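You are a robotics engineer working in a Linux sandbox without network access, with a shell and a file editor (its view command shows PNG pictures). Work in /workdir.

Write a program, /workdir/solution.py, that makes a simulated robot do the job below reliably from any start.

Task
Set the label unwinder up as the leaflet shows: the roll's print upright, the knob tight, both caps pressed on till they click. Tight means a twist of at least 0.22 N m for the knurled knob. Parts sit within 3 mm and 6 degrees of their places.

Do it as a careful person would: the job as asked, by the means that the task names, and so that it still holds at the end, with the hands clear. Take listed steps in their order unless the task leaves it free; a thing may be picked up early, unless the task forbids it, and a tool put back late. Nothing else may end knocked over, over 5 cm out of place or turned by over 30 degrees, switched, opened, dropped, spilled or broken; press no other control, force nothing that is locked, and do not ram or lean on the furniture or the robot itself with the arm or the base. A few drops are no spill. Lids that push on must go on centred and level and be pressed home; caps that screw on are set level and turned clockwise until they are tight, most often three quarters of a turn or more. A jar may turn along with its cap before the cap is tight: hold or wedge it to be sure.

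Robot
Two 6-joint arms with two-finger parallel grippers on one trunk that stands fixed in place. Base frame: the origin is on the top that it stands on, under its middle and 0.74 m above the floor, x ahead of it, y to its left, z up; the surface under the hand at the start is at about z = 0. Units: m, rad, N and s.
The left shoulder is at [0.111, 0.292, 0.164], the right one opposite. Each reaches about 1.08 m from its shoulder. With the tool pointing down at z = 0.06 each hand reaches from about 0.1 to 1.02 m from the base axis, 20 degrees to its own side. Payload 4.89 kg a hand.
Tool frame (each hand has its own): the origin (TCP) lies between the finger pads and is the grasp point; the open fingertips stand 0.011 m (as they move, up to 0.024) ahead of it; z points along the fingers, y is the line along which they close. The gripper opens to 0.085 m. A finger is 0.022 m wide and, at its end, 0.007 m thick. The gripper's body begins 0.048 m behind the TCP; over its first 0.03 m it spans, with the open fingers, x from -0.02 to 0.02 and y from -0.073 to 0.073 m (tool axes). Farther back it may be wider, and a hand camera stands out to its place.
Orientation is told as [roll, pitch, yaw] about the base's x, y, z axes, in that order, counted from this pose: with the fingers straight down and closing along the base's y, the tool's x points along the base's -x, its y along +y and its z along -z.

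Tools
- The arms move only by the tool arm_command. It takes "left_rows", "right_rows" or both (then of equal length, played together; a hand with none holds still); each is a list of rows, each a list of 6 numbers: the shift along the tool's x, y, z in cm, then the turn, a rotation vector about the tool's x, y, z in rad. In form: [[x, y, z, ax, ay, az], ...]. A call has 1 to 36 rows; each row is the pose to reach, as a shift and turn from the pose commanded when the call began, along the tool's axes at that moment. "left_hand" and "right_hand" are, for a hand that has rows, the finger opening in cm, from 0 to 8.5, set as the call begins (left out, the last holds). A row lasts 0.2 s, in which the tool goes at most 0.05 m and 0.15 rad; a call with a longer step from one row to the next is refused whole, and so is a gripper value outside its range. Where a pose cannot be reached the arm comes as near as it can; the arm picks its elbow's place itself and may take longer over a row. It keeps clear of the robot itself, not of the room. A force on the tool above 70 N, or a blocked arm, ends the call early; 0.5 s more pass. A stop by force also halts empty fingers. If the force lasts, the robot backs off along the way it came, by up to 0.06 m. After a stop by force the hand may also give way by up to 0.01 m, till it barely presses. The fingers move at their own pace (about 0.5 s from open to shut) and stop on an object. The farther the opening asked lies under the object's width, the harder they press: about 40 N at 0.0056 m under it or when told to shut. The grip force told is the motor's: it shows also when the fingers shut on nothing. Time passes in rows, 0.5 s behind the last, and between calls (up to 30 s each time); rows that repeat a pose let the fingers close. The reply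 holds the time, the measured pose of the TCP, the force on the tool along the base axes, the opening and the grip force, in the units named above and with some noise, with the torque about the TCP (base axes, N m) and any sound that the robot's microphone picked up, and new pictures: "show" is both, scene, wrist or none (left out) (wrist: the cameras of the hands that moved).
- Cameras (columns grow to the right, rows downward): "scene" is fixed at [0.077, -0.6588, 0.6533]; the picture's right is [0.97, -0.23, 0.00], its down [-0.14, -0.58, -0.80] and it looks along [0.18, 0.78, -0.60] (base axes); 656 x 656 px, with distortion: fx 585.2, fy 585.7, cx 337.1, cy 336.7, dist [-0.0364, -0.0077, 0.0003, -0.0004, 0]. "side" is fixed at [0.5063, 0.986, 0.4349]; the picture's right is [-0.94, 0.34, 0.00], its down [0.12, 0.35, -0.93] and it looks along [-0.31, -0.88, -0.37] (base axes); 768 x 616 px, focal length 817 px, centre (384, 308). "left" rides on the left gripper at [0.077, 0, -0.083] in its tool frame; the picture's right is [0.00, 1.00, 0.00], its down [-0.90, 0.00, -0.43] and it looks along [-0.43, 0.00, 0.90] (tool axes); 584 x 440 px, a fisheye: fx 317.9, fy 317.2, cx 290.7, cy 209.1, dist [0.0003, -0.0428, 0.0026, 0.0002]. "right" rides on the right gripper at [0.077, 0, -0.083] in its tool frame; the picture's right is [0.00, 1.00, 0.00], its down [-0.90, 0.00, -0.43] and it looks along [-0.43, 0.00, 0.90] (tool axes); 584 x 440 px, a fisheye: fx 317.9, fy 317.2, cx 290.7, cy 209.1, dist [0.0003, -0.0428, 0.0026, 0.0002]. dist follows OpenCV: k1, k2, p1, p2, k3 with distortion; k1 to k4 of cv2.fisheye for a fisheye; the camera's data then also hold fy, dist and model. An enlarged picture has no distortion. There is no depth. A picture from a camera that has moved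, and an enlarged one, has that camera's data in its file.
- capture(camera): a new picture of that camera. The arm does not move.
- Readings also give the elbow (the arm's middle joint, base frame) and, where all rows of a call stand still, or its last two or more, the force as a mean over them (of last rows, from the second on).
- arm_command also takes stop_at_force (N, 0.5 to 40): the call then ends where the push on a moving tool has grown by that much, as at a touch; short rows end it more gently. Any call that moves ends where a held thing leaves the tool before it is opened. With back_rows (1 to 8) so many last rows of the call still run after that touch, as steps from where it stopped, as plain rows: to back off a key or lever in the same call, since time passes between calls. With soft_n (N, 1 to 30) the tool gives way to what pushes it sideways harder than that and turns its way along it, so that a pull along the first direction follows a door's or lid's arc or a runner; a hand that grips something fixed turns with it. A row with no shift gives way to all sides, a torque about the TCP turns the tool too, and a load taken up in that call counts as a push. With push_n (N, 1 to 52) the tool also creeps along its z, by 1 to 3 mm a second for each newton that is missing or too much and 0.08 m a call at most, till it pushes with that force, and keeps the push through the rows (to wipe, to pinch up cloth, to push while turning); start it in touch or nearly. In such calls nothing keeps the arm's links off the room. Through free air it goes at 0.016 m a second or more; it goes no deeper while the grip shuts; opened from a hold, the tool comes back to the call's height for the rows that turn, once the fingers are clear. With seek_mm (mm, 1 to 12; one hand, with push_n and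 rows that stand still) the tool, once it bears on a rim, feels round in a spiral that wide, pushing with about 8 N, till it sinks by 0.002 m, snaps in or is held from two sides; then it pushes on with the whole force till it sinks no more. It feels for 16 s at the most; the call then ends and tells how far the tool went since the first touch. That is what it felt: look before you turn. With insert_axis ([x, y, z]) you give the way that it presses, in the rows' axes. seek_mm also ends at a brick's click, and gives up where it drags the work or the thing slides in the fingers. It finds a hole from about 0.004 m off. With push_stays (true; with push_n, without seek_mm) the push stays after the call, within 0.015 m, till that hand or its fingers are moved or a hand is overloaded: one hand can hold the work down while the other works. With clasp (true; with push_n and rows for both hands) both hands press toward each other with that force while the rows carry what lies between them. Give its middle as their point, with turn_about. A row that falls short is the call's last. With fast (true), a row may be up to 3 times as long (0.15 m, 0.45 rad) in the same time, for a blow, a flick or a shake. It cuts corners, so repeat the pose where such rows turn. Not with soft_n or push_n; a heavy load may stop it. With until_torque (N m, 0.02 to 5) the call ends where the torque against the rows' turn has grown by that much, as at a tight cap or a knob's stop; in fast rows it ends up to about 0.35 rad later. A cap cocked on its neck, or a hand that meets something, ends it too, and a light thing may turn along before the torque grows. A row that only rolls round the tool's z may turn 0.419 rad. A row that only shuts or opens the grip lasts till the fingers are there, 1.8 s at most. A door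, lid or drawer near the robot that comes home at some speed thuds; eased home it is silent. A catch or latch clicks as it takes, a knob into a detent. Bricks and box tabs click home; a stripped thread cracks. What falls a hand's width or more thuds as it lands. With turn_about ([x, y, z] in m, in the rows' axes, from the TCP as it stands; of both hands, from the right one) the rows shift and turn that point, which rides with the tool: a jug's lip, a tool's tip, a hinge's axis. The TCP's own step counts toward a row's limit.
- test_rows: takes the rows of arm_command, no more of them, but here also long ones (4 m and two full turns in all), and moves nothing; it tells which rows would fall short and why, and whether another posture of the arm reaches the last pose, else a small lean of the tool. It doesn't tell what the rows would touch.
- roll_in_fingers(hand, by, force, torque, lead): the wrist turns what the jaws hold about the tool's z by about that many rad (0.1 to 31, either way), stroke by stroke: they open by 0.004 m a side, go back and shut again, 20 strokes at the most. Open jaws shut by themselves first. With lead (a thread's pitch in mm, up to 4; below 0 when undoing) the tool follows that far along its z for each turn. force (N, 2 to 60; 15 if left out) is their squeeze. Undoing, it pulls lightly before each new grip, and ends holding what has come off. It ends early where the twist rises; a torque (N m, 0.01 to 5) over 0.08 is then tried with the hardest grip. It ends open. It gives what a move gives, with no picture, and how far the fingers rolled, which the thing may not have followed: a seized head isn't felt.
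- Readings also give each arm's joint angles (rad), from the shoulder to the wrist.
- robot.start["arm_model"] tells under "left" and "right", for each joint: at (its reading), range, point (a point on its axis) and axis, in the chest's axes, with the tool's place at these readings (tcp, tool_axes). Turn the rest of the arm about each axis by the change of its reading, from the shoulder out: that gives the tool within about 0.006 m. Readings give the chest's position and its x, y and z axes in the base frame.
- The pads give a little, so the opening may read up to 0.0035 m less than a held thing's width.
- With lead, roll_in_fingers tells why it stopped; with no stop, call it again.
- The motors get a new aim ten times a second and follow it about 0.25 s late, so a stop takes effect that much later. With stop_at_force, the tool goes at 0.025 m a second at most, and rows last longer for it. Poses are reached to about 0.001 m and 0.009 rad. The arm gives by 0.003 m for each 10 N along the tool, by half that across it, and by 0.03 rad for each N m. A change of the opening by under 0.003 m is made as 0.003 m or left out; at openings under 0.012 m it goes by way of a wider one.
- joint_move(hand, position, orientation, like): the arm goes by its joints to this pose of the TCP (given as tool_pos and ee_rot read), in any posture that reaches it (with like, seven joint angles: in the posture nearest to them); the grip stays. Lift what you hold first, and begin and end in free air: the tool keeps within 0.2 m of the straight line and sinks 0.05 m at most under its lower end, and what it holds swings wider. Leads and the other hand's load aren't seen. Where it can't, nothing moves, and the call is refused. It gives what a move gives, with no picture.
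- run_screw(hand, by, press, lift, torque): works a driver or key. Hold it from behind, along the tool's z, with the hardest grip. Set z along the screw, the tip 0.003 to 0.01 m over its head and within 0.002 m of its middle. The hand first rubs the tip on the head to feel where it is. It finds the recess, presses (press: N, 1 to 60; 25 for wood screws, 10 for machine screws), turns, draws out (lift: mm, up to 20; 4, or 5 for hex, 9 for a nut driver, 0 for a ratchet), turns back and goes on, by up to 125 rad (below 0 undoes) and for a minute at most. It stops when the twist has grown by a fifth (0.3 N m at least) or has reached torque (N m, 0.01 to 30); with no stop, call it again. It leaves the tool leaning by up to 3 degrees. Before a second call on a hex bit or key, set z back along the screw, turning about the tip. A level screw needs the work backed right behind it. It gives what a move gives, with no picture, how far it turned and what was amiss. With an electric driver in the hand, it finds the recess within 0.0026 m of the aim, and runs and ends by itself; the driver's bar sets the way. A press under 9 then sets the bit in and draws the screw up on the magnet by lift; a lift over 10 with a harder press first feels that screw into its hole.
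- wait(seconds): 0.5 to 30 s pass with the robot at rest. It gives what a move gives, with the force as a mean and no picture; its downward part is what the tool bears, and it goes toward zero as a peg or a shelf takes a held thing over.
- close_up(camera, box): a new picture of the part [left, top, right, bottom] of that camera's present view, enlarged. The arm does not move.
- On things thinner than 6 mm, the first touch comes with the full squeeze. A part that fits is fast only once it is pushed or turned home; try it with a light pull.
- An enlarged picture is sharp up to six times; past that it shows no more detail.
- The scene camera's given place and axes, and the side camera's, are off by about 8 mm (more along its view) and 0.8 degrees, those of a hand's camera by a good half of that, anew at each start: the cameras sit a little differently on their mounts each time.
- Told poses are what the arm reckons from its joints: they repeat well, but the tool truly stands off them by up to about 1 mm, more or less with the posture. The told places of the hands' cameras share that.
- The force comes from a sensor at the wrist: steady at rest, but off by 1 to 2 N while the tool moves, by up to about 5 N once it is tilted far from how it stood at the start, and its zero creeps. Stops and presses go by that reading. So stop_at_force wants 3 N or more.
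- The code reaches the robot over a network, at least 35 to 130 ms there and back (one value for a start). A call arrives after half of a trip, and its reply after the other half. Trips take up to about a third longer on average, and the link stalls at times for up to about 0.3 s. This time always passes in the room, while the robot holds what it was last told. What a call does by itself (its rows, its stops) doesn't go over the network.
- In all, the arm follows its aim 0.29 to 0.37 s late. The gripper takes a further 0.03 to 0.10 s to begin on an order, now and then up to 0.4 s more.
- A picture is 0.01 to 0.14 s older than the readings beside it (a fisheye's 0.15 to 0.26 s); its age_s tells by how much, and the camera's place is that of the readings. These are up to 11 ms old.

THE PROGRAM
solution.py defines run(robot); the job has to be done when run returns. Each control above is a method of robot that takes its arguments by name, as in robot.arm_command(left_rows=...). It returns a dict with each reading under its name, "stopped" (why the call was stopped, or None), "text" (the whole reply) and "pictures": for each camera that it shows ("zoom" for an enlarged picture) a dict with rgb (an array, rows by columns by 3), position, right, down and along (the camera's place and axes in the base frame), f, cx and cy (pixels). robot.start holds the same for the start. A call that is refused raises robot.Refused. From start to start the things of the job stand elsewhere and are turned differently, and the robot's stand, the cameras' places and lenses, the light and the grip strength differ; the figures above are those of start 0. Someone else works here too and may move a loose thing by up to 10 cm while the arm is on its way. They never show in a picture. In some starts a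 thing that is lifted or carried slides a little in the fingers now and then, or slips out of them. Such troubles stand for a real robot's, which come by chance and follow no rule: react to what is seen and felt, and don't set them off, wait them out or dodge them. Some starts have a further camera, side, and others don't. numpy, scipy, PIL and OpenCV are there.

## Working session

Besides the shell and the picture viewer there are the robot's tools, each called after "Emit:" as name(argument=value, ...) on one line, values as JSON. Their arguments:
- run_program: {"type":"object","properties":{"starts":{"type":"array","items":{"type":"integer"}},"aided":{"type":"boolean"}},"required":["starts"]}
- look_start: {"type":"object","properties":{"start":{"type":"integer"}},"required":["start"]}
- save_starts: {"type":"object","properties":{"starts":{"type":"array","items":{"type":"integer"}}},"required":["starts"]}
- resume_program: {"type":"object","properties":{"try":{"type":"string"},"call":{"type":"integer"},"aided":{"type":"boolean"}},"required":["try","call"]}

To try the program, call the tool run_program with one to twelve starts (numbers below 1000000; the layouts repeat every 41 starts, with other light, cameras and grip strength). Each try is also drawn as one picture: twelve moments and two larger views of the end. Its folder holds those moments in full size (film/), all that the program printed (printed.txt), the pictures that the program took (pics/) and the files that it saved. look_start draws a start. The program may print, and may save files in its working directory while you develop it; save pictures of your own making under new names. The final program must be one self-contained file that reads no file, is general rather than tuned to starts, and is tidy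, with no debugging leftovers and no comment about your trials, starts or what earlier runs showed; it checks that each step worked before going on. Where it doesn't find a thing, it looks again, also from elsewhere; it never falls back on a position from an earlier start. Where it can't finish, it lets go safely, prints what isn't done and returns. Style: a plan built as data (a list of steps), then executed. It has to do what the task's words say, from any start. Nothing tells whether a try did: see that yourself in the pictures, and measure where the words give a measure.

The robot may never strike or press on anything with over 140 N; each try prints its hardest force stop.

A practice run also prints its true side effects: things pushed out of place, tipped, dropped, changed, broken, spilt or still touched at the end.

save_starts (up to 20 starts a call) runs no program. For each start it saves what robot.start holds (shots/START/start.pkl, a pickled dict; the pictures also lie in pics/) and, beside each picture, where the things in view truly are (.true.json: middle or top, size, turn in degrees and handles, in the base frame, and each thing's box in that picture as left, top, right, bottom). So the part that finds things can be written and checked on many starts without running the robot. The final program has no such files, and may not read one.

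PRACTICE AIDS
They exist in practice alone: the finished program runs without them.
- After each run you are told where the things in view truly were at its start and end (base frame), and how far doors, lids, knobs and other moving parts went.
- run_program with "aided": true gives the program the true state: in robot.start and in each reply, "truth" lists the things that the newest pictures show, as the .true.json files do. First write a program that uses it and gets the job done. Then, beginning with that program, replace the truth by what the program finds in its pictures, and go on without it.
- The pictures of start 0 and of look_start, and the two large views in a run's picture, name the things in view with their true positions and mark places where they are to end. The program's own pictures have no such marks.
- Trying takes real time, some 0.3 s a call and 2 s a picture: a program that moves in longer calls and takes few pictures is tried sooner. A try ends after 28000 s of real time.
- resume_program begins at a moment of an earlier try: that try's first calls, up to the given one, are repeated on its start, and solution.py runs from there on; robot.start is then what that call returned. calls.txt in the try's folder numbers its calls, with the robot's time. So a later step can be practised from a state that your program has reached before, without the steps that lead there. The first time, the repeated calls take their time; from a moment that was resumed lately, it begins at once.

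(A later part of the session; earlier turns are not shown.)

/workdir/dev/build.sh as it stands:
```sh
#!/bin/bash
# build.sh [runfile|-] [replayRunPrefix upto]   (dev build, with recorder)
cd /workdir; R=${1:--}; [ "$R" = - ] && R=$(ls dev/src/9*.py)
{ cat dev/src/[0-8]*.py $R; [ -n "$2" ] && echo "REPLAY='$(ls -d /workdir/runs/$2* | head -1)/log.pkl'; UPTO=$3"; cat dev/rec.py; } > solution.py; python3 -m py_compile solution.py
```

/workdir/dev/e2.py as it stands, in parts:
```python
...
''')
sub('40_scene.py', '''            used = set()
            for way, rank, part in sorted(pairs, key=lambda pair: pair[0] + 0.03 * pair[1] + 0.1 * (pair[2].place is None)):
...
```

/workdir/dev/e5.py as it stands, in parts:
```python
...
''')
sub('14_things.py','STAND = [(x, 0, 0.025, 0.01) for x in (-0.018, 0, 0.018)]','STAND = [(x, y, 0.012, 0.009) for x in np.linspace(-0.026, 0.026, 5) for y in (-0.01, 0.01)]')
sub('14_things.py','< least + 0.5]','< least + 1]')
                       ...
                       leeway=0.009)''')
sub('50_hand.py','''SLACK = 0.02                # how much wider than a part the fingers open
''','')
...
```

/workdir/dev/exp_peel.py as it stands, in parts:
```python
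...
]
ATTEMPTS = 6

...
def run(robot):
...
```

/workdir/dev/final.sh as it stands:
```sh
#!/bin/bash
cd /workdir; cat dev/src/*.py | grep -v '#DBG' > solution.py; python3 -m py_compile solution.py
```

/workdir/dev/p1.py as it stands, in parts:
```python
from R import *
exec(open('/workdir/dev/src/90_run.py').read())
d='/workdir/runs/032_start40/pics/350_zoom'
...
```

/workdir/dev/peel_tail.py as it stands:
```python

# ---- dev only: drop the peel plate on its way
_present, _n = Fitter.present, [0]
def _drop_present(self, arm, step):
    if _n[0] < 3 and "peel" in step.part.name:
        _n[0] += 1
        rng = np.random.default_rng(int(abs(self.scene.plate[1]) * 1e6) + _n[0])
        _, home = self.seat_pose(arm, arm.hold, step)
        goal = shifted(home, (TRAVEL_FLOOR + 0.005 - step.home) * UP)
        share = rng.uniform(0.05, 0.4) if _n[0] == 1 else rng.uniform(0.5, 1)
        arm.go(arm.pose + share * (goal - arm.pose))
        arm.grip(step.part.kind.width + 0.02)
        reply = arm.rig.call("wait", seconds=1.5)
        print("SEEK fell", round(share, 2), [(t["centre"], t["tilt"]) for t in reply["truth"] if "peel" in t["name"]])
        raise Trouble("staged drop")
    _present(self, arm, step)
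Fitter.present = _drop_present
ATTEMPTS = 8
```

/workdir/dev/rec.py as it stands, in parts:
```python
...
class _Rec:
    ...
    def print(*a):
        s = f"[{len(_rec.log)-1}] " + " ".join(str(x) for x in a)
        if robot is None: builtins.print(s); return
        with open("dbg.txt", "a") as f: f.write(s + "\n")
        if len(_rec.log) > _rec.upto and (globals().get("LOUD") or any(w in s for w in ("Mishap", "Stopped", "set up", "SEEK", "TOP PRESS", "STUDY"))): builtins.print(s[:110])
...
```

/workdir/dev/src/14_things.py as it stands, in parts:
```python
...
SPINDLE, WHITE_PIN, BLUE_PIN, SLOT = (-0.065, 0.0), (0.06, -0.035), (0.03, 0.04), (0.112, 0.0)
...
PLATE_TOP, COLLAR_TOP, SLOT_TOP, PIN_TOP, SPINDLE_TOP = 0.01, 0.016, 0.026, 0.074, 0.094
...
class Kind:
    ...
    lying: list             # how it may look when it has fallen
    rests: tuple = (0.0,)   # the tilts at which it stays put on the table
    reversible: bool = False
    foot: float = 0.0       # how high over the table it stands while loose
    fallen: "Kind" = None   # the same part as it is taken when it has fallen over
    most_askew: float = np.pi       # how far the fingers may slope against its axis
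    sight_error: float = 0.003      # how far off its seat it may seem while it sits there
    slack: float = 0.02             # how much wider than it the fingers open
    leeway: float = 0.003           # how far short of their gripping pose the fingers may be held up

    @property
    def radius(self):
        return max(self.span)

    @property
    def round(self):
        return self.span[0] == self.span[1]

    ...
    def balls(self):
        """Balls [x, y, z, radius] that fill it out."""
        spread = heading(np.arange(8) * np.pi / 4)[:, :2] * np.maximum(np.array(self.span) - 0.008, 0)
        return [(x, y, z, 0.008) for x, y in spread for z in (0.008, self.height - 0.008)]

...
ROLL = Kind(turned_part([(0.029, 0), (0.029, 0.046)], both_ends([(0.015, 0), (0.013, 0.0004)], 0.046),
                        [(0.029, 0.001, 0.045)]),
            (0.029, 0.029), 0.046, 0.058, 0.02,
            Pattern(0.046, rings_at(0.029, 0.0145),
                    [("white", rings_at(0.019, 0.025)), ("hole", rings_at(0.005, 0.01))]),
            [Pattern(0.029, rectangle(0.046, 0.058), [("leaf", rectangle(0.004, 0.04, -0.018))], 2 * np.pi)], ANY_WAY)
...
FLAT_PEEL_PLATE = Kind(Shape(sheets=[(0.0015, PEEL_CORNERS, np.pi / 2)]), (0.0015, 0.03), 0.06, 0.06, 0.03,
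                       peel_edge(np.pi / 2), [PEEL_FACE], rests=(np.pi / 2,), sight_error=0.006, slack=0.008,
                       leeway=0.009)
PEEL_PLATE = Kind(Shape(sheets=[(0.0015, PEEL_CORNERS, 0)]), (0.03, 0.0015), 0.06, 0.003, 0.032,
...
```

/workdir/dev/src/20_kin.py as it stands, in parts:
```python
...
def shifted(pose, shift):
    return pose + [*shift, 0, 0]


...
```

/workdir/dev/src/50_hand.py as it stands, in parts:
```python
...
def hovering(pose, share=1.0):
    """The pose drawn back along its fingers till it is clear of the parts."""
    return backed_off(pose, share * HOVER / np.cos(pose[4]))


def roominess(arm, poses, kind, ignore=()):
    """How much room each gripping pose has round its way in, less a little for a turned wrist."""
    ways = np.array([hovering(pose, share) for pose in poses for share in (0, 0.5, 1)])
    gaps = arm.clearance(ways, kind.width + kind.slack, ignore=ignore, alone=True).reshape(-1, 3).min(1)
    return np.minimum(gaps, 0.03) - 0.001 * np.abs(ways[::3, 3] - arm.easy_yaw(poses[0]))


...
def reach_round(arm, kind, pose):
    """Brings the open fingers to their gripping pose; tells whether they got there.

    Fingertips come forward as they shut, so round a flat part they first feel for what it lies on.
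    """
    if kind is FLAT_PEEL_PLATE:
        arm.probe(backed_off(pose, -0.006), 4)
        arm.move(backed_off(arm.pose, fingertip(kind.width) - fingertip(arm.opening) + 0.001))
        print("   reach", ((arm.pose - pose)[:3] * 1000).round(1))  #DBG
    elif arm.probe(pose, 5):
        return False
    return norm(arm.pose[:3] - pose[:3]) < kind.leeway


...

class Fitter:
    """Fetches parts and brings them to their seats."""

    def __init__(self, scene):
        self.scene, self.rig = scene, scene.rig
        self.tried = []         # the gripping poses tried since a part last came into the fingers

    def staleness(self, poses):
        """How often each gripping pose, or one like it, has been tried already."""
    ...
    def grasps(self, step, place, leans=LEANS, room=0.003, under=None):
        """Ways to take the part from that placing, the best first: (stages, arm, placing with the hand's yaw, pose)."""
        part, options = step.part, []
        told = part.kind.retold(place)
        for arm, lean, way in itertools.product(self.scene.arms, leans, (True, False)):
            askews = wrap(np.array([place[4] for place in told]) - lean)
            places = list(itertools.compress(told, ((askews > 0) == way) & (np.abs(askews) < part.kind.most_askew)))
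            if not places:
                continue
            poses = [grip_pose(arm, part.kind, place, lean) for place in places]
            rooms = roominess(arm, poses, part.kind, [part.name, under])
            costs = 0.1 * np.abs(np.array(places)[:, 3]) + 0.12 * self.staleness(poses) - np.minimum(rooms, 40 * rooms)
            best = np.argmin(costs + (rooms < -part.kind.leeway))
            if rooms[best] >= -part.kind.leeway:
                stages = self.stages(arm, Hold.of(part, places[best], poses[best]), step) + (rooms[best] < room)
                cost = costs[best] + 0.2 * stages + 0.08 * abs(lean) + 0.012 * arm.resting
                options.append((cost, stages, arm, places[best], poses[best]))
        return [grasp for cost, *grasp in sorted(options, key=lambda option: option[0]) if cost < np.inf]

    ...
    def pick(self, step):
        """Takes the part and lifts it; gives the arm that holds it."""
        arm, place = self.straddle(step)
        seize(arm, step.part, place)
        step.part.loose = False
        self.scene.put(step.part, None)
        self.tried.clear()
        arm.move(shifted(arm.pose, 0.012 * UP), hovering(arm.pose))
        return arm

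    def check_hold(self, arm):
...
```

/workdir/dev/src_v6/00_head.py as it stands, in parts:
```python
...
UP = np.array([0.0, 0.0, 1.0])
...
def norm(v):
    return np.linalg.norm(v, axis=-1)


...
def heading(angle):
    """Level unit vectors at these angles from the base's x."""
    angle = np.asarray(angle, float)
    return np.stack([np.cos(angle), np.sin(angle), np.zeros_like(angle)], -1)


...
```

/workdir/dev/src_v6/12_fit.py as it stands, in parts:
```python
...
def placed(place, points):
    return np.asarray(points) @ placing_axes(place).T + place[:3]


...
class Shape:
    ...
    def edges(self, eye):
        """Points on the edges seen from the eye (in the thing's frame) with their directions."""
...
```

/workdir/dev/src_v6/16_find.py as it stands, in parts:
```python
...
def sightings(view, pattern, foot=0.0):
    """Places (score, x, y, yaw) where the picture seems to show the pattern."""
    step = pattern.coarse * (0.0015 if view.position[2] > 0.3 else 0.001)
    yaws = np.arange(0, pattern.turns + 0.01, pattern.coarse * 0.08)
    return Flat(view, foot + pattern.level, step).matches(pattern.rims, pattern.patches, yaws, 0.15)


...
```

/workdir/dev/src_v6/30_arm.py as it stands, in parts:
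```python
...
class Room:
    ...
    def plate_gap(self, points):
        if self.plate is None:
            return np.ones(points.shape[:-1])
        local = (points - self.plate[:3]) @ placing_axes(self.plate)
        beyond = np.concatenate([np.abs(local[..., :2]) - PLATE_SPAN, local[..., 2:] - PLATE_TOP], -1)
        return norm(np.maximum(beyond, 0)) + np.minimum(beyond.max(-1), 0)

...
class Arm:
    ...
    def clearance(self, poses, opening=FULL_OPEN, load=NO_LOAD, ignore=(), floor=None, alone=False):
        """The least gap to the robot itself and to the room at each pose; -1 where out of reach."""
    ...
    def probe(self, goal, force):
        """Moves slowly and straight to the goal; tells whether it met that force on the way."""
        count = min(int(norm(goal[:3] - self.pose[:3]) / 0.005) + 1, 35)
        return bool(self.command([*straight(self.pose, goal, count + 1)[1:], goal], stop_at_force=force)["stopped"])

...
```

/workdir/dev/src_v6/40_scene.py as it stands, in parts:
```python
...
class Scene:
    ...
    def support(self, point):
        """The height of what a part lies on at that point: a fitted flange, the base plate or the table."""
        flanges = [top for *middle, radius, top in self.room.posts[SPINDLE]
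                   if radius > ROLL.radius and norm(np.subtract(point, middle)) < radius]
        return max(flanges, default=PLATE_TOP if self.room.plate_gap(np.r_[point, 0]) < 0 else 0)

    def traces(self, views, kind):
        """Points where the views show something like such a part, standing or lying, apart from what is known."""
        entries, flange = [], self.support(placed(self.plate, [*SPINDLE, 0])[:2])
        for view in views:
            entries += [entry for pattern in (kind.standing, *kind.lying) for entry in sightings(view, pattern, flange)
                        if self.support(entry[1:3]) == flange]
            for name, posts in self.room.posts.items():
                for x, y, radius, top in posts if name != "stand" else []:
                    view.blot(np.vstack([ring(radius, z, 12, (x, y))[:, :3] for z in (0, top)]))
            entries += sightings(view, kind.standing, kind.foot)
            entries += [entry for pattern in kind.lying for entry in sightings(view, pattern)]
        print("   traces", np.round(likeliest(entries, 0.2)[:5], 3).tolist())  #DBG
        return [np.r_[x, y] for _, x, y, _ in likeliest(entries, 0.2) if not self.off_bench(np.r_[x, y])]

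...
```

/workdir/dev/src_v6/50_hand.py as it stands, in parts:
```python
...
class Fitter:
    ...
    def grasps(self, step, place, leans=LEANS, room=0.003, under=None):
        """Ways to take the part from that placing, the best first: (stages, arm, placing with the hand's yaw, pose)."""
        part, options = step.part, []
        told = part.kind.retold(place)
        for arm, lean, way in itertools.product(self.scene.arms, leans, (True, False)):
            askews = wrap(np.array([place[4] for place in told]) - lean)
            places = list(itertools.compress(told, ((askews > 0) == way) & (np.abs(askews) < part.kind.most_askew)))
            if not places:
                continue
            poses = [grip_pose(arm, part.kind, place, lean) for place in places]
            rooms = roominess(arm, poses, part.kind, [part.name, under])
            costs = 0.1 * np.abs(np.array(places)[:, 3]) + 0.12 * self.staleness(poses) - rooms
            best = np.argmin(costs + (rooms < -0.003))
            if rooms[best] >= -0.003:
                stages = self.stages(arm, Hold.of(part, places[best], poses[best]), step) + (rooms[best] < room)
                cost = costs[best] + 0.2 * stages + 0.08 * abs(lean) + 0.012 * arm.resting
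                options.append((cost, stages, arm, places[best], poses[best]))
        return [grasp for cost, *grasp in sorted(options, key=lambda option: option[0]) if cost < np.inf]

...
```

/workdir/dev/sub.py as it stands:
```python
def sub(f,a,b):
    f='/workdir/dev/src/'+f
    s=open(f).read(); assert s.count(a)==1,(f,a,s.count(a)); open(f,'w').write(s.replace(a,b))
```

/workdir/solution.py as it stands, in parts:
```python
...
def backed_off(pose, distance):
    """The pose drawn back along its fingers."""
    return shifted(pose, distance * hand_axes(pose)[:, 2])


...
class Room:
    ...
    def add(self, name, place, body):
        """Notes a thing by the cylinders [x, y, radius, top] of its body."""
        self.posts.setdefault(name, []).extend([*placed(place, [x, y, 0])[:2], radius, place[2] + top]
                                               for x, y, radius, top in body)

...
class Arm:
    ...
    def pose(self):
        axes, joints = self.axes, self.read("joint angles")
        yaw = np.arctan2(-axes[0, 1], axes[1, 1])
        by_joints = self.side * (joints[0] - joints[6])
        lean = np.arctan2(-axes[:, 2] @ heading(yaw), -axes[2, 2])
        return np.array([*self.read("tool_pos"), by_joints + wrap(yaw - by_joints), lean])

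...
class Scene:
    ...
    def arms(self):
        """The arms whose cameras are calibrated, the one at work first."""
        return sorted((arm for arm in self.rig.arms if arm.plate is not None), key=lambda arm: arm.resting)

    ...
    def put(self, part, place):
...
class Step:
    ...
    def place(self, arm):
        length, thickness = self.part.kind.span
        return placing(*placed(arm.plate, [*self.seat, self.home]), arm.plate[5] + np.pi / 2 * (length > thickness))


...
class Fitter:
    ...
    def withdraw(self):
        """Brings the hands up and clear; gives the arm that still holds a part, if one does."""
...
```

```bash
cd /workdir/dev; cat > e6.py <<'E'
from sub import sub
sub('40_scene.py','''        """The height of what a part lies on at that point: a fitted flange, the base plate or the table."""
        flanges = [top for *middle, radius, top in self.room.posts[SPINDLE]
                   if radius > ROLL.radius and norm(np.subtract(point, middle)) < radius]
        return max(flanges, default=PLATE_TOP if self.room.plate_gap(np.r_[point, 0]) < 0 else 0)
''','''        """The height of what a part lies on at that point: a flange, the slot's block, the base plate or the table."""
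        shelves = [post for post in self.room.posts[SPINDLE] if post[2] > ROLL.radius] + self.room.posts[SLOT]
        tops = [top for *middle, radius, top in shelves if norm(np.subtract(point, middle)) < radius]
        return max(tops, default=PLATE_TOP if self.room.plate_gap(np.r_[point, 0]) < 0 else 0)
''')
sub('40_scene.py','''        entries, flange = [], self.support(placed(self.plate, [*SPINDLE, 0])[:2])
        for view in views:
            entries += [entry for pattern in (kind.standing, *kind.lying) for entry in sightings(view, pattern, flange)
                        if self.support(entry[1:3]) == flange]
''','''        entries, levels = [], [self.support(placed(self.plate, [*seat, 0])[:2]) for seat in (SPINDLE, SLOT)]
        for view in views:
            for level, pattern in itertools.product(levels, (kind.standing, *kind.lying)):
                entries += [entry for entry in sightings(view, pattern, level) if self.support(entry[1:3]) == level]
''')
sub('14_things.py','''        """Balls [x, y, z, radius] that fill it out."""
        spread = heading(np.arange(8) * np.pi / 4)[:, :2] * np.maximum(np.array(self.span) - 0.008, 0)
''','''        """Balls [x, y, z, radius] that fill it out if it is round, and else line its rim."""
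        if not self.round:
            return [(*point, 0.001) for point in self.shape.edges(np.ones(3))[:, :3]]
        spread = heading(np.arange(8) * np.pi / 4)[:, :2] * (self.radius - 0.008)
''')
sub('50_hand.py','''class Fitter:''','''def draw_out(arm):
    """Slides a held flat part out from under whatever stands out over it."""
    shifts = np.arange(-4, 5) * 0.004
    moves = np.array(list(itertools.product(shifts, shifts, [0], np.arange(-3, 4) * 0.15, [0])))
    gaps = arm.clearance(shifted(arm.pose, 0.012 * UP) + moves, arm.opening, arm.load)
    move = moves[np.argmax(np.minimum(gaps, 0.001) - norm(moves * [0.1, 0.1, 0, 0.003, 0]))]
    print("   draw out", move, gaps[len(gaps) // 2].round(4), gaps.max().round(4))  #DBG
    if move.any():
        arm.probe(shifted(arm.pose, 0.001 * UP) + move, 8)


class Fitter:''')
sub('50_hand.py','''        self.tried.clear()
        arm.move(''','''        self.tried.clear()
        if step.part.kind is FLAT_PEEL_PLATE:
            draw_out(arm)
        arm.move(''')
sub('50_hand.py','costs = 0.1 * np.abs(np.array(places)[:, 3])','costs = 2 * np.abs(np.array(places)[:, 3])')
sub('90_run.py','ATTEMPTS = 6','ATTEMPTS = 8')
E
python3 e6.py; grep -h "reach\|closed\|peel plate [lr]\|Mishap\|hold\|lower" ../runs/036_start138/dbg.txt | sed -n '/\[340\]/,$p' | cut -c1-130 | head -24; cat L.py; sed -i 's/^ATTEMPTS = 8/ATTEMPTS = 11/' peel_tail.py;  cat src/90_run.py peel_tail.py > exp_peel.py; ./build.sh dev/exp_peel.py; tail -5 ../runs/036_start138/calls.txt | cut -c1-150
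```

```text
[340] Mishap: staged drop.
[345] peel plate left [ 0.2855  0.193   0.0583 -1.5714  0.    ] [ 0.      0.     -1.5714]
[379] peel plate right [ 0.2794  0.2515  0.0316 -0.44   -0.7   ] [ 0.     -1.5708 -0.44  ]
[383]    reach [-16.8   8.   24.6]
[411] peel plate right [0.3007 0.2525 0.0288 1.1327 0.    ] [0.     1.5708 1.1327]
[415]    reach [-0.9 -0.4  1. ]
[417]    closed 0.06 26.4
[419] Mishap: the right arm was stopped on its way: stopped in row 4 (right hand): the held thing left the tool; the commanded pos
[424] peel plate right [0.2855 0.1925 0.0583 1.5709 0.    ] [0.     0.     1.5709]
[452] peel plate right [ 0.2754  0.2508  0.0316 -0.4091 -0.7   ] [-0.     -1.5708 -0.4091]
[456]    reach [-17.6   7.7  22.4]
[484] peel plate right [ 0.2753  0.2507  0.0316 -0.4086 -0.7   ] [ 0.     -1.5708 -0.4086]
[488]    reach [-17.3   6.7  22.4]
[521] peel plate left [ 0.2824  0.2479  0.0288 -0.4092  0.    ] [ 0.     -1.5708 -0.4092]
[525]    reach [-0.  -0.3  0.8]
[527]    closed 0.06 29.8
[529] Mishap: the left arm was stopped on its way: stopped in row 4 (left hand): the held thing left the tool; the commanded pose 
[534] peel plate left [ 0.2855  0.193   0.0583 -1.5714  0.    ] [ 0.      0.     -1.5714]
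[574] peel plate right [0.2986 0.2575 0.0288 1.1604 0.    ] [0.     1.5708 1.1604]
[578]    reach [-0.9  0.1  1. ]
[580]    closed 0.06 27.0
[582] Mishap: the right arm was stopped on its way: stopped in row 4 (right hand): the held thing left the tool; the commanded pos
[587] peel plate right [0.2855 0.1925 0.0583 1.5709 0.    ] [0.     0.     1.5709]
[615] peel plate right [ 0.2741  0.2517  0.0316 -0.3483 -0.7   ] [ 0.     -1.5708 -0.3483]
import sys,glob,json,time,pickle; sys.path.insert(0,'/workdir/dev')
from scipy.optimize import least_squares
from cam import loadpic, things, start
from sheet import sheet
for f in sorted(glob.glob('/workdir/dev/src/[0-8]*.py')): exec(compile(open(f).read(),f,'exec'))
np.set_printoptions(suppress=True,linewidth=200,precision=4)
def draw(view,shape,place,reach=None,k=1):
    im=cv2.resize(view.rgb.astype(np.uint8),None,fx=k,fy=k,interpolation=cv2.INTER_CUBIC); e=shape.outline(view,place); px,_=edge_pixels(view,place,e)
    for p in px:
        if np.abs(p).max()<2000: cv2.circle(im,tuple((((p+.5)*k-.5)*16).astype(int)),16,(255,0,255),-1,cv2.LINE_AA,4)
    return im
793 1658.1 s arm_command
794 1658.2 s test_rows
795 1661.7 s arm_command
796 1661.8 s test_rows
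797 1667.5 s arm_command
```

```bash
cd /workdir/dev; cat > e7.py <<'E'
from sub import sub
sub('50_hand.py','''    ways = np.array([hovering(pose, share) for pose in poses for share in (0, 0.5, 1)])
''','''    ways = np.array([hovering(backed_off(pose, kind.leeway), share) for pose in poses for share in (0, 0.5, 1)])
''')
sub('50_hand.py','''            best = np.argmin(costs + (rooms < -part.kind.leeway))
            if rooms[best] >= -part.kind.leeway:
''','''            best = np.argmin(costs + (rooms < -0.003))
            if rooms[best] >= -0.003:
''')
sub('50_hand.py',"< kind.leeway\n","< kind.leeway + 0.003\n")
sub('14_things.py',"    leeway: float = 0.003           # how far short of their gripping pose the fingers may be held up","    leeway: float = 0.0             # how far short of their gripping pose its support may hold the fingers up")
sub('14_things.py',"leeway=0.009","leeway=0.006")
sub('50_hand.py'," - np.minimum(rooms, 40 * rooms)"," - rooms")
E
python3 e7.py; ./build.sh dev/exp_peel.py 036_start138 340; cd /workdir; timeout 500 python3 -c "
import solution as s
s.run(None)" | tail -8 | cut -c1-150
```

```text
[294] Mishap: staged drop.
[306]    traces [[0.854, 0.398, 0.128, 1.44], [0.549, 0.366, 0.129, 1.44], [0.426, 0.396, 0.148, 2.96], [0.339, 0.388, 0.1, 3.04]]
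[309]    traces [[0.883, 0.397, 0.127, 1.44], [0.288, 0.376, 0.131, 1.44], [0.272, 0.403, 0.15, 3.04], [0.222, 0.388, 0.107, 3.12]]
[320]    STUDY peel plate 4 [0.3971 0.1284 0.0101] [-0.2789  1.5752  4.6065] 0.86
[323] Mishap: the right arm fell short of its pose.
[325] Mishap: the right arm fell short of its pose.
[328] Mishap: the right arm fell short of its pose.
[328] REPLAY MISMATCH 329 close_up arm_command
```

```bash
cd /workdir/dev; cat > jump_tail.py <<'E'

# ---- dev only: after the replayed survey, jump to the replay's end with only the step FIRST and later ones left
_carry, _state = carry_out, {"jumped": False}
def carry_out(fitter, step):
    if not _state["jumped"]:
        if FIRST not in step.part.name:
            step.part.loose = False
            fitter.scene.put(step.part, None)
            fitter.rig.room.add(step.seat, step.place(fitter.scene.arms[0]), step.part.kind.body)
            return
        _state["jumped"] = True
        _rec.log = list(_rec.old[:_rec.upto + 1])
        fitter.rig.reply = [r for n, k, r in _rec.log if not isinstance(r, str) and "left_tool_pos" in r][-1]
        fitter.scene.put(step.part, None)
        step.part.last_at = fitter.rig.left.pose[:2] if fitter.rig.right.resting else fitter.rig.right.pose[:2]
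        fitter.withdraw()
    _carry(fitter, step)
FIRST = "peel"
LOUD = False
E
cat src/90_run.py jump_tail.py > exp_jump.py; ./build.sh dev/exp_jump.py 036_start138 340; cd /workdir; timeout 500 python3 -c "
import solution as s
s.run(None)" | tail -8 | cut -c1-150
```

```text
[42] SURVEY 11 [0.4756 0.3384 0.     0.     0.     0.0178] [ 0.2798  0.309   0.      0.      0.     -1.5664]
[54] CAL left 4 [ 0.2855  0.305  -1.5714] [ 0.0029 -0.0026 -0.0042 -0.0025  0.0033 -0.0006] 0.7
[71] CAL right 4 [ 0.2855  0.3045 -1.5707] [-0.0001  0.0015  0.0025 -0.0067 -0.0108 -0.0013] 0.76
```

Emit:
resume_program(try="036_start138", call=340, aided=true)

```text
start 138: the program ran to its end; ended at 959 s after 96 calls; force stops 0; side effects: none; picture: runs/037_start138/film.png
truly, at the start (base frame, m): hub flange middle [0.362, 0.55, 0.025], turned 34.0 degrees; basil label roll middle [0.24, 0.597, 0.023], turned -22.0 degrees; cover flange middle [0.173, 0.73, 0.009], turned -154.0 degrees; guide roller middle [0.286, 0.024, 0.025], turned -79.0 degrees; guide roller middle [0.128, 0.231, 0.025], turned -11.0 degrees; peel plate middle [0.348, 0.102, 0.036], turned -102.0 degrees; knurled knob middle [0.278, 0.743, 0.009], turned 159.0 degrees; retaining cap middle [0.14, 0.314, 0.008], turned -2.0 degrees; retaining cap middle [0.407, 0.226, 0.008], turned -150.0 degrees; plate stand middle [0.348, 0.102, 0.008], turned -102.0 degrees; thumb nut middle [0.385, -0.165, 0.009], turned -90.0 degrees; thick roller middle [0.26, -0.092, 0.03], turned -90.0 degrees; leaflet middle [0.576, 0.344, 0.133], turned -89.0 degrees; thinnest roller middle [0.26, -0.15, 0.03], turned -90.0 degrees; thumb nut middle [0.385, -0.245, 0.009], turned -90.0 degrees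; roller rack middle [0.26, -0.18, 0.017], turned -90.0 degrees
truly, at the end (base frame, m): hub flange middle [0.285, 0.37, 0.041], turned -26.0 degrees; basil label roll middle [0.285, 0.37, 0.042], turned -97.0 degrees; cover flange middle [0.285, 0.371, 0.075], turned 85.0 degrees; guide roller middle [0.325, 0.275, 0.041], turned -6.0 degrees; guide roller middle [0.249, 0.245, 0.041], turned 23.0 degrees; peel plate middle [0.285, 0.193, 0.04], turned -90.0 degrees; knurled knob middle [0.285, 0.37, 0.092], turned 28.0 degrees; retaining cap middle [0.325, 0.275, 0.075], turned -17.0 degrees; retaining cap middle [0.25, 0.245, 0.075], turned -105.0 degrees
[366]    STUDY peel plate 4 [0.2963 0.2435 0.0122] [ 0.0017  1.5714 -0.4394] 0.81
[411]    STUDY peel plate 4 [0.4199 0.2446 0.0019] [-0.0022  1.5685  0.2579] 0.94
[432] The label unwinder is set up.
```

```bash
cd /workdir/dev; grep "draw\|reach\|peel plate [lr]" ../runs/037_start138/dbg.txt | cut -c1-140; ./build.sh dev/exp_jump.py 036_start40 353
```

```text
[370] peel plate left [0.301  0.2535 0.0288 1.1314 0.    ] [0.     1.5708 1.1314]
[374]    reach [-0.2 -0.2  1.1]
[377]    draw out [0.016 0.016 0.    0.45  0.   ] -0.0032 0.0003
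[415] peel plate left [ 0.4246  0.2265  0.0216  1.8287 -0.7   ] [ 0.     -1.5708  1.8287]
[419]    reach [ 0.3 -0.6  0.5]
[422]    draw out [0. 0. 0. 0. 0.] 0.0131 0.0231
```

Emit:
resume_program(try="036_start40", call=353, aided=true)

```text
start 40: the program ran to its end; ended at 902 s after 54 calls; force stops 0; side effects: none; picture: runs/038_start40/film.png
truly, at the start (base frame, m): hub flange middle [0.16, 0.209, 0.025], turned 153.0 degrees; basil label roll middle [0.339, 0.42, 0.023], turned -114.0 degrees; cover flange middle [0.457, 0.015, 0.009], turned 98.0 degrees; guide roller middle [0.476, -0.302, 0.025], turned 57.0 degrees; guide roller middle [0.421, -0.22, 0.025], turned -145.0 degrees; peel plate middle [0.336, -0.188, 0.036], turned -86.0 degrees; knurled knob middle [0.407, 0.2, 0.009], turned 162.0 degrees; retaining cap middle [0.086, -0.032, 0.008], turned 37.0 degrees; retaining cap middle [0.472, -0.113, 0.008], turned 1.0 degrees; leaflet middle [0.625, 0.03, 0.133], turned -90.0 degrees; plate stand middle [0.336, -0.188, 0.008], turned -86.0 degrees
truly, at the end (base frame, m): hub flange middle [0.335, 0.071, 0.041], turned 138.0 degrees; basil label roll middle [0.335, 0.07, 0.042], turned -116.0 degrees; cover flange middle [0.336, 0.07, 0.075], turned 143.0 degrees; guide roller middle [0.375, -0.025, 0.041], turned 12.0 degrees; guide roller middle [0.301, -0.055, 0.041], turned -70.0 degrees; peel plate middle [0.335, -0.107, 0.04], turned 180.0 degrees; knurled knob middle [0.335, 0.07, 0.092], turned 132.0 degrees; retaining cap middle [0.375, -0.025, 0.075], turned -7.0 degrees; retaining cap middle [0.3, -0.055, 0.075], turned 16.0 degrees
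[379]    STUDY peel plate 4 [ 0.3523 -0.1079  0.0277] [-0.0024  1.5799  4.6042] 0.84
[399]    SEEK 0.2 None
[403] The label unwinder is set up.
```

```bash
cd /workdir/dev; ./final.sh; python3 lint.py; awk 'length>120 {print FILENAME": "FNR}' ../solution.py; ./build.sh -
```

```text
(no output)
```

Emit:
run_program(starts=[600,601,602,603,604,605,606,607,608,609,610,611])

```text
start 600: the program ran to its end; ended at 678 s after 303 calls; force stops 0; side effects: none; picture: runs/039_start600/film.png
truly, at the start (base frame, m): hub flange middle [0.46, 0.545, 0.025], turned -128.0 degrees; basil label roll middle [0.246, 0.359, 0.023], turned -133.0 degrees; cover flange middle [0.396, 0.375, 0.009], turned -128.0 degrees; guide roller middle [0.236, 0.026, 0.025], turned -25.0 degrees; guide roller middle [0.139, 0.11, 0.025], turned -78.0 degrees; peel plate middle [0.463, -0.058, 0.036], turned -126.0 degrees; knurled knob middle [0.198, 0.249, 0.009], turned -16.0 degrees; retaining cap middle [0.135, -0.12, 0.008], turned 137.0 degrees; retaining cap middle [0.058, 0.066, 0.008], turned -30.0 degrees; leaflet middle [0.608, 0.219, 0.133], turned -84.0 degrees; plate stand middle [0.463, -0.058, 0.008], turned -126.0 degrees; thick roller middle [0.31, -0.242, 0.03], turned -90.0 degrees
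truly, at the end (base frame, m): hub flange middle [0.335, 0.22, 0.041], turned -174.0 degrees; basil label roll middle [0.334, 0.221, 0.042], turned -149.0 degrees; cover flange middle [0.334, 0.22, 0.075], turned -128.0 degrees; guide roller middle [0.375, 0.126, 0.041], turned 94.0 degrees; guide roller middle [0.3, 0.095, 0.041], turned -79.0 degrees; peel plate middle [0.335, 0.043, 0.04], turned 180.0 degrees; knurled knob middle [0.335, 0.22, 0.092], turned -33.0 degrees; retaining cap middle [0.3, 0.095, 0.075], turned 178.0 degrees; retaining cap middle [0.375, 0.125, 0.075], turned 75.0 degrees
[237]    STUDY white roller's cap 4 [ 0.1644 -0.1671  0.0088] [ 0.004  -0.0044  2.8816] 0.88
[299] The label unwinder is set up.

start 601: the program ran to its end; ended at 970 s after 437 calls; force stops 0; side effects: none; picture: runs/039_start601/film.png
truly, at the start (base frame, m): hub flange middle [0.16, 0.296, 0.025], turned 65.0 degrees; basil label roll middle [0.211, 0.448, 0.023], turned -5.0 degrees; cover flange middle [0.425, 0.369, 0.009], turned -78.0 degrees; guide roller middle [0.176, -0.102, 0.025], turned -92.0 degrees; guide roller middle [0.217, 0.154, 0.025], turned -22.0 degrees; peel plate middle [0.448, -0.169, 0.036], turned -81.0 degrees; knurled knob middle [0.274, 0.356, 0.009], turned -38.0 degrees; retaining cap middle [0.454, 0.069, 0.008], turned 179.0 degrees; retaining cap middle [0.176, 0.044, 0.008], turned 166.0 degrees; leaflet middle [0.617, 0.086, 0.133], turned -88.0 degrees; plate stand middle [0.448, -0.169, 0.008], turned -81.0 degrees
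truly, at the end (base frame, m): hub flange middle [0.335, 0.119, 0.041], turned 50.0 degrees; basil label roll middle [0.336, 0.12, 0.042], turned 144.0 degrees; cover flange middle [0.335, 0.12, 0.075], turned -123.0 degrees; guide roller middle [0.375, 0.025, 0.041], turned 179.0 degrees; guide roller middle [0.3, -0.004, 0.041], turned 37.0 degrees; peel plate middle [0.335, -0.056, 0.04], turned 180.0 degrees; knurled knob middle [0.335, 0.12, 0.092], turned -81.0 degrees; retaining cap middle [0.375, 0.025, 0.075], turned -121.0 degrees; retaining cap middle [0.3, -0.005, 0.075], turned 151.0 degrees
[278] Mishap: the peel plate does not show at its seat.
[306]    STUDY peel plate 4 [ 0.3348 -0.0567  0.048 ] [0.003  0.014  4.7094] 0.41
[362]    STUDY peel plate 4 [ 0.3361 -0.0553  0.0519] [-0.0426 -0.0216  0.0012] 0.39
[380]    STUDY peel plate 4 [ 0.3362 -0.0571  0.0565] [-0.0192  0.2658  4.7113] 0.35
[427]    STUDY peel plate 4 [ 0.3348 -0.056   0.049 ] [-0.0465 -0.0051  0.003 ] 0.41
[433] Mishap: the peel plate is not to be seen.
[433] Stopped: the peel plate could not be fitted. Not done: peel plate.

start 602: the program ran to its end; ended at 573 s after 273 calls; force stops 0; side effects: none; picture: runs/039_start602/film.png
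truly, at the start (base frame, m): hub flange middle [0.139, 0.048, 0.025], turned 91.0 degrees; basil label roll middle [0.172, 0.302, 0.023], turned -112.0 degrees; cover flange middle [0.33, 0.297, 0.009], turned 105.0 degrees; guide roller middle [0.246, -0.118, 0.025], turned 23.0 degrees; guide roller middle [0.394, -0.25, 0.025], turned -112.0 degrees; peel plate middle [0.444, -0.12, 0.036], turned -103.0 degrees; knurled knob middle [0.447, 0.289, 0.009], turned -173.0 degrees; retaining cap middle [0.293, -0.27, 0.008], turned 110.0 degrees; retaining cap middle [0.33, -0.116, 0.008], turned -66.0 degrees; leaflet middle [0.611, 0.062, 0.133], turned -89.0 degrees; plate stand middle [0.444, -0.12, 0.008], turned -103.0 degrees; thick roller middle [0.31, -0.342, 0.03], turned -90.0 degrees; thumb nut middle [0.435, -0.415, 0.009], turned -90.0 degrees
truly, at the end (base frame, m): hub flange middle [0.335, 0.121, 0.041], turned 151.0 degrees; basil label roll middle [0.335, 0.121, 0.042], turned -127.0 degrees; cover flange middle [0.335, 0.12, 0.075], turned 105.0 degrees; guide roller middle [0.375, 0.026, 0.041], turned -66.0 degrees; guide roller middle [0.301, -0.005, 0.041], turned -36.0 degrees; peel plate middle [0.335, -0.057, 0.04], turned -180.0 degrees; knurled knob middle [0.335, 0.12, 0.092], turned 155.0 degrees; retaining cap middle [0.375, 0.025, 0.075], turned 171.0 degrees; retaining cap middle [0.3, -0.005, 0.075], turned -111.0 degrees
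[269] The label unwinder is set up.

start 603: the program ran to its end; ended at 560 s after 256 calls; force stops 0; side effects: none; picture: runs/039_start603/film.png
truly, at the start (base frame, m): hub flange middle [0.087, 0.114, 0.025], turned -172.0 degrees; basil label roll middle [0.42, 0.347, 0.023], turned 117.0 degrees; cover flange middle [0.278, 0.228, 0.009], turned -83.0 degrees; guide roller middle [0.178, 0.02, 0.025], turned 126.0 degrees; guide roller middle [0.405, -0.019, 0.025], turned 43.0 degrees; peel plate middle [0.335, -0.201, 0.036], turned -94.0 degrees; knurled knob middle [0.322, 0.322, 0.009], turned -159.0 degrees; retaining cap middle [0.427, -0.139, 0.008], turned -146.0 degrees; retaining cap middle [0.398, -0.185, 0.008], turned -149.0 degrees; leaflet middle [0.577, 0.047, 0.133], turned -90.0 degrees; plate stand middle [0.335, -0.201, 0.008], turned -94.0 degrees
truly, at the end (base frame, m): hub flange middle [0.285, 0.07, 0.041], turned -156.0 degrees; basil label roll middle [0.285, 0.071, 0.042], turned 117.0 degrees; cover flange middle [0.285, 0.07, 0.075], turned -83.0 degrees; guide roller middle [0.325, -0.025, 0.041], turned -99.0 degrees; guide roller middle [0.249, -0.055, 0.041], turned 89.0 degrees; peel plate middle [0.285, -0.107, 0.04], turned 180.0 degrees; knurled knob middle [0.285, 0.07, 0.092], turned 179.0 degrees; retaining cap middle [0.25, -0.055, 0.075], turned -146.0 degrees; retaining cap middle [0.325, -0.025, 0.075], turned -73.0 degrees
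[252] The label unwinder is set up.

start 604: the program ran to its end; ended at 739 s after 334 calls; force stops 0; side effects: none; picture: runs/039_start604/film.png
truly, at the start (base frame, m): hub flange middle [0.216, 0.216, 0.025], turned -84.0 degrees; basil label roll middle [0.357, 0.391, 0.023], turned -20.0 degrees; cover flange middle [0.362, 0.22, 0.009], turned 112.0 degrees; guide roller middle [0.402, 0.087, 0.025], turned -17.0 degrees; guide roller middle [0.282, -0.334, 0.025], turned -168.0 degrees; peel plate middle [0.321, -0.239, 0.036], turned -108.0 degrees; knurled knob middle [0.072, 0.126, 0.009], turned -58.0 degrees; retaining cap middle [0.247, -0.182, 0.008], turned 39.0 degrees; retaining cap middle [0.4, -0.063, 0.008], turned -177.0 degrees; leaflet middle [0.575, 0.126, 0.133], turned -89.0 degrees; plate stand middle [0.321, -0.239, 0.008], turned -108.0 degrees; thumb nut middle [0.385, -0.465, 0.009], turned -90.0 degrees
truly, at the end (base frame, m): hub flange middle [0.285, 0.071, 0.041], turned -94.0 degrees; basil label roll middle [0.284, 0.071, 0.042], turned -21.0 degrees; cover flange middle [0.285, 0.071, 0.075], turned 112.0 degrees; guide roller middle [0.325, -0.025, 0.041], turned -48.0 degrees; guide roller middle [0.25, -0.055, 0.041], turned 163.0 degrees; peel plate middle [0.285, -0.107, 0.04], turned 0.0 degrees; knurled knob middle [0.285, 0.07, 0.092], turned 77.0 degrees; retaining cap middle [0.25, -0.055, 0.075], turned 55.0 degrees; retaining cap middle [0.325, -0.025, 0.075], turned 138.0 degrees
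[167]    STUDY knob 4 [0.0663 0.0555 0.0083] [0.0027 0.0371 1.0507] 0.71
[209]    STUDY knob 4 [0.1202 0.0666 0.0087] [-0.0151 -0.028   5.4994] 0.73
[330] The label unwinder is set up.

start 605: the program ran to its end; ended at 573 s after 255 calls; force stops 0; side effects: none; picture: runs/039_start605/film.png
truly, at the start (base frame, m): hub flange middle [0.179, 0.295, 0.025], turned -81.0 degrees; basil label roll middle [0.29, 0.407, 0.023], turned -86.0 degrees; cover flange middle [0.359, 0.249, 0.009], turned -91.0 degrees; guide roller middle [0.404, -0.104, 0.025], turned 147.0 degrees; guide roller middle [0.114, -0.021, 0.025], turned -22.0 degrees; peel plate middle [0.375, -0.206, 0.036], turned -90.0 degrees; knurled knob middle [0.412, 0.376, 0.009], turned -142.0 degrees; retaining cap middle [0.295, -0.245, 0.008], turned 32.0 degrees; retaining cap middle [0.474, -0.141, 0.008], turned -171.0 degrees; leaflet middle [0.543, 0.109, 0.133], turned -93.0 degrees; plate stand middle [0.375, -0.206, 0.008], turned -90.0 degrees
truly, at the end (base frame, m): hub flange middle [0.285, 0.07, 0.041], turned -95.0 degrees; basil label roll middle [0.285, 0.07, 0.042], turned -101.0 degrees; cover flange middle [0.285, 0.07, 0.075], turned -91.0 degrees; guide roller middle [0.325, -0.025, 0.041], turned 73.0 degrees; guide roller middle [0.25, -0.055, 0.041], turned -82.0 degrees; peel plate middle [0.285, -0.107, 0.04], turned 180.0 degrees; knurled knob middle [0.285, 0.07, 0.092], turned 71.0 degrees; retaining cap middle [0.25, -0.055, 0.075], turned 61.0 degrees
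[251] The label unwinder is set up.

start 606: the program ran to its end; ended at 689 s after 291 calls; force stops 0; side effects: none; picture: runs/039_start606/film.png
truly, at the start (base frame, m): hub flange middle [0.177, 0.164, 0.025], turned -8.0 degrees; basil label roll middle [0.575, 0.34, 0.023], turned 68.0 degrees; cover flange middle [0.302, 0.351, 0.009], turned -77.0 degrees; guide roller middle [0.454, -0.07, 0.025], turned 53.0 degrees; guide roller middle [0.472, -0.156, 0.025], turned 165.0 degrees; peel plate middle [0.399, -0.193, 0.036], turned -111.0 degrees; knurled knob middle [0.477, 0.305, 0.009], turned -2.0 degrees; retaining cap middle [0.265, -0.302, 0.008], turned 140.0 degrees; retaining cap middle [0.169, -0.22, 0.008], turned 29.0 degrees; leaflet middle [0.624, -0.002, 0.133], turned -89.0 degrees; plate stand middle [0.399, -0.193, 0.008], turned -111.0 degrees
truly, at the end (base frame, m): hub flange middle [0.335, 0.07, 0.041], turned -24.0 degrees; basil label roll middle [0.334, 0.07, 0.042], turned 23.0 degrees; cover flange middle [0.335, 0.07, 0.075], turned -107.0 degrees; guide roller middle [0.375, -0.025, 0.041], turned 37.0 degrees; guide roller middle [0.3, -0.055, 0.041], turned 30.0 degrees; peel plate middle [0.335, -0.107, 0.04], turned 0.0 degrees; knurled knob middle [0.335, 0.07, 0.092], turned -49.0 degrees; retaining cap middle [0.375, -0.025, 0.075], turned 169.0 degrees; retaining cap middle [0.3, -0.055, 0.075], turned 44.0 degrees
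[212]    STUDY blue roller 4 [ 0.4754 -0.0112  0.0252] [-0.0011 -0.0022  0.0276] 0.87
[287] The label unwinder is set up.

start 607: the program ran to its end; ended at 567 s after 254 calls; force stops 0; side effects: none; picture: runs/039_start607/film.png
truly, at the start (base frame, m): hub flange middle [0.27, 0.342, 0.025], turned -151.0 degrees; basil label roll middle [0.141, 0.164, 0.023], turned 8.0 degrees; cover flange middle [0.429, 0.277, 0.009], turned 125.0 degrees; guide roller middle [0.301, -0.159, 0.025], turned -6.0 degrees; guide roller middle [0.214, -0.249, 0.025], turned -117.0 degrees; peel plate middle [0.431, -0.168, 0.036], turned -92.0 degrees; knurled knob middle [0.229, 0.221, 0.009], turned 139.0 degrees; retaining cap middle [0.357, -0.158, 0.008], turned -47.0 degrees; retaining cap middle [0.274, -0.216, 0.008], turned 169.0 degrees; leaflet middle [0.624, 0.085, 0.133], turned -90.0 degrees; plate stand middle [0.431, -0.168, 0.008], turned -92.0 degrees
truly, at the end (base frame, m): hub flange middle [0.335, 0.12, 0.041], turned -166.0 degrees; basil label roll middle [0.335, 0.121, 0.042], turned -7.0 degrees; cover flange middle [0.335, 0.12, 0.075], turned 125.0 degrees; guide roller middle [0.375, 0.024, 0.041], turned -82.0 degrees; guide roller middle [0.3, -0.004, 0.041], turned -88.0 degrees; peel plate middle [0.335, -0.057, 0.04], turned 180.0 degrees; knurled knob middle [0.335, 0.12, 0.092], turned 35.0 degrees; retaining cap middle [0.375, 0.025, 0.075], turned 13.0 degrees; retaining cap middle [0.3, -0.005, 0.075], turned -177.0 degrees
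[250] The label unwinder is set up.

start 608: the program ran to its end; ended at 576 s after 259 calls; force stops 0; side effects: none; picture: runs/039_start608/film.png
truly, at the start (base frame, m): hub flange middle [0.15, 0.291, 0.025], turned -84.0 degrees; basil label roll middle [0.403, 0.423, 0.023], turned -98.0 degrees; cover flange middle [0.169, 0.125, 0.009], turned 65.0 degrees; guide roller middle [0.402, -0.222, 0.025], turned -30.0 degrees; guide roller middle [0.495, -0.242, 0.025], turned 88.0 degrees; peel plate middle [0.328, -0.18, 0.036], turned -70.0 degrees; knurled knob middle [0.315, 0.326, 0.009], turned 25.0 degrees; retaining cap middle [0.233, -0.116, 0.008], turned 174.0 degrees; retaining cap middle [0.401, -0.295, 0.008], turned -172.0 degrees; leaflet middle [0.573, 0.107, 0.133], turned -99.0 degrees; plate stand middle [0.328, -0.18, 0.008], turned -70.0 degrees; thick roller middle [0.31, -0.342, 0.03], turned -90.0 degrees
truly, at the end (base frame, m): hub flange middle [0.335, 0.12, 0.041], turned -92.0 degrees; basil label roll middle [0.335, 0.12, 0.042], turned -98.0 degrees; cover flange middle [0.335, 0.12, 0.075], turned 50.0 degrees; guide roller middle [0.375, 0.025, 0.041], turned -60.0 degrees; guide roller middle [0.3, -0.004, 0.041], turned 162.0 degrees; peel plate middle [0.335, -0.057, 0.04], turned -180.0 degrees; knurled knob middle [0.335, 0.12, 0.092], turned 1.0 degrees; retaining cap middle [0.3, -0.005, 0.075], turned 177.0 degrees; retaining cap middle [0.375, 0.025, 0.075], turned -143.0 degrees
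[255] The label unwinder is set up.

start 609: the program ran to its end; ended at 606 s after 279 calls; force stops 0; side effects: none; picture: runs/039_start609/film.png
truly, at the start (base frame, m): hub flange middle [0.184, 0.317, 0.025], turned -167.0 degrees; basil label roll middle [0.343, 0.495, 0.023], turned 25.0 degrees; cover flange middle [0.498, 0.646, 0.009], turned -103.0 degrees; guide roller middle [0.485, 0.038, 0.025], turned 176.0 degrees; guide roller middle [0.251, 0.082, 0.025], turned 135.0 degrees; peel plate middle [0.415, 0.011, 0.036], turned -102.0 degrees; knurled knob middle [0.154, 0.652, 0.009], turned 161.0 degrees; retaining cap middle [0.345, 0.026, 0.008], turned -58.0 degrees; retaining cap middle [0.136, 0.092, 0.008], turned 31.0 degrees; plate stand middle [0.415, 0.011, 0.008], turned -102.0 degrees; leaflet middle [0.567, 0.301, 0.133], turned -76.0 degrees; thick roller middle [0.31, -0.142, 0.03], turned -90.0 degrees; thumb nut middle [0.435, -0.215, 0.009], turned -90.0 degrees; thinnest roller middle [0.31, -0.2, 0.03], turned -90.0 degrees; roller rack middle [0.31, -0.23, 0.017], turned -90.0 degrees; thickest roller middle [0.31, -0.258, 0.03], turned -90.0 degrees
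truly, at the end (base frame, m): hub flange middle [0.335, 0.32, 0.041], turned 179.0 degrees; basil label roll middle [0.335, 0.321, 0.042], turned -5.0 degrees; cover flange middle [0.335, 0.32, 0.075], turned -148.0 degrees; guide roller middle [0.375, 0.226, 0.041], turned 130.0 degrees; guide roller middle [0.3, 0.196, 0.041], turned 120.0 degrees; peel plate middle [0.336, 0.143, 0.04], turned 0.0 degrees; knurled knob middle [0.335, 0.32, 0.092], turned -42.0 degrees; retaining cap middle [0.3, 0.195, 0.075], turned -57.0 degrees; retaining cap middle [0.375, 0.225, 0.075], turned 76.0 degrees
[275] The label unwinder is set up.

start 610: the program ran to its end; ended at 679 s after 300 calls; force stops 0; side effects: none; picture: runs/039_start610/film.png
truly, at the start (base frame, m): hub flange middle [0.1, 0.141, 0.025], turned 55.0 degrees; basil label roll middle [0.228, 0.33, 0.023], turned -45.0 degrees; cover flange middle [0.353, 0.232, 0.009], turned -18.0 degrees; guide roller middle [0.206, -0.24, 0.025], turned 69.0 degrees; guide roller middle [0.308, -0.221, 0.025], turned 142.0 degrees; peel plate middle [0.439, -0.18, 0.036], turned -94.0 degrees; knurled knob middle [0.374, 0.337, 0.009], turned -76.0 degrees; retaining cap middle [0.196, -0.17, 0.008], turned -29.0 degrees; retaining cap middle [0.189, -0.091, 0.008], turned -79.0 degrees; leaflet middle [0.574, 0.035, 0.133], turned -90.0 degrees; plate stand middle [0.439, -0.18, 0.008], turned -94.0 degrees
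truly, at the end (base frame, m): hub flange middle [0.285, 0.069, 0.041], turned 39.0 degrees; basil label roll middle [0.286, 0.069, 0.042], turned -60.0 degrees; cover flange middle [0.285, 0.071, 0.075], turned -18.0 degrees; guide roller middle [0.326, -0.025, 0.041], turned 90.0 degrees; guide roller middle [0.25, -0.054, 0.041], turned -157.0 degrees; peel plate middle [0.285, -0.107, 0.04], turned 0.0 degrees; knurled knob middle [0.285, 0.07, 0.092], turned -103.0 degrees; retaining cap middle [0.325, -0.025, 0.075], turned 31.0 degrees; retaining cap middle [0.25, -0.055, 0.075], turned -123.0 degrees
[109]    SEEK -0.8 stopped in row 3 (right hand): it sank and bears again, or is held from two sides; the comm
[252] Mishap: the left arm was stopped on its way: stopped in row 7 (left hand): the held thing left the tool;
[278]    STUDY peel plate 4 [ 0.4386 -0.178   0.0359] [-0.0047 -0.0054  1.5147] 0.62
[296] The label unwinder is set up.

start 611: the program ran to its end; ended at 868 s after 394 calls; force stops 0; side effects: none; picture: runs/039_start611/film.png
truly, at the start (base frame, m): hub flange middle [0.411, 0.464, 0.025], turned 121.0 degrees; basil label roll middle [0.197, 0.286, 0.023], turned -9.0 degrees; cover flange middle [0.405, 0.311, 0.009], turned -89.0 degrees; guide roller middle [0.174, -0.132, 0.025], turned 66.0 degrees; guide roller middle [0.079, -0.193, 0.025], turned -121.0 degrees; peel plate middle [0.345, -0.203, 0.036], turned -115.0 degrees; knurled knob middle [0.3, 0.263, 0.009], turned 13.0 degrees; retaining cap middle [0.338, -0.282, 0.008], turned -167.0 degrees; retaining cap middle [0.459, 0.006, 0.008], turned 13.0 degrees; leaflet middle [0.611, 0.159, 0.133], turned -95.0 degrees; plate stand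 middle [0.345, -0.203, 0.008], turned -115.0 degrees
truly, at the end (base frame, m): hub flange middle [0.335, 0.12, 0.041], turned 61.0 degrees; basil label roll middle [0.334, 0.121, 0.042], turned -24.0 degrees; cover flange middle [0.334, 0.12, 0.075], turned -89.0 degrees; guide roller middle [0.375, 0.025, 0.041], turned 105.0 degrees; guide roller middle [0.3, -0.006, 0.041], turned -135.0 degrees; peel plate middle [0.335, -0.057, 0.04], turned 0.0 degrees; knurled knob middle [0.335, 0.12, 0.092], turned -31.0 degrees; retaining cap middle [0.375, 0.025, 0.075], turned -152.0 degrees; retaining cap middle [0.3, -0.005, 0.075], turned -121.0 degrees
[223] Mishap: the left arm was stopped on its way: stopped in row 5 (left hand): the held thing left the tool;
[249]    STUDY white roller's cap 4 [0.4658 0.0699 0.0085] [0.0002 3.1527 1.0461] 0.61
[291]    STUDY white roller's cap 4 [0.4483 0.141  0.0104] [-0.0015  1.5509  1.5657] 0.65
[334]    STUDY white roller's cap 4 [0.4496 0.2058 0.0083] [ 0.006  -0.0111  1.832 ] 0.88
[390] The label unwinder is set up.
```

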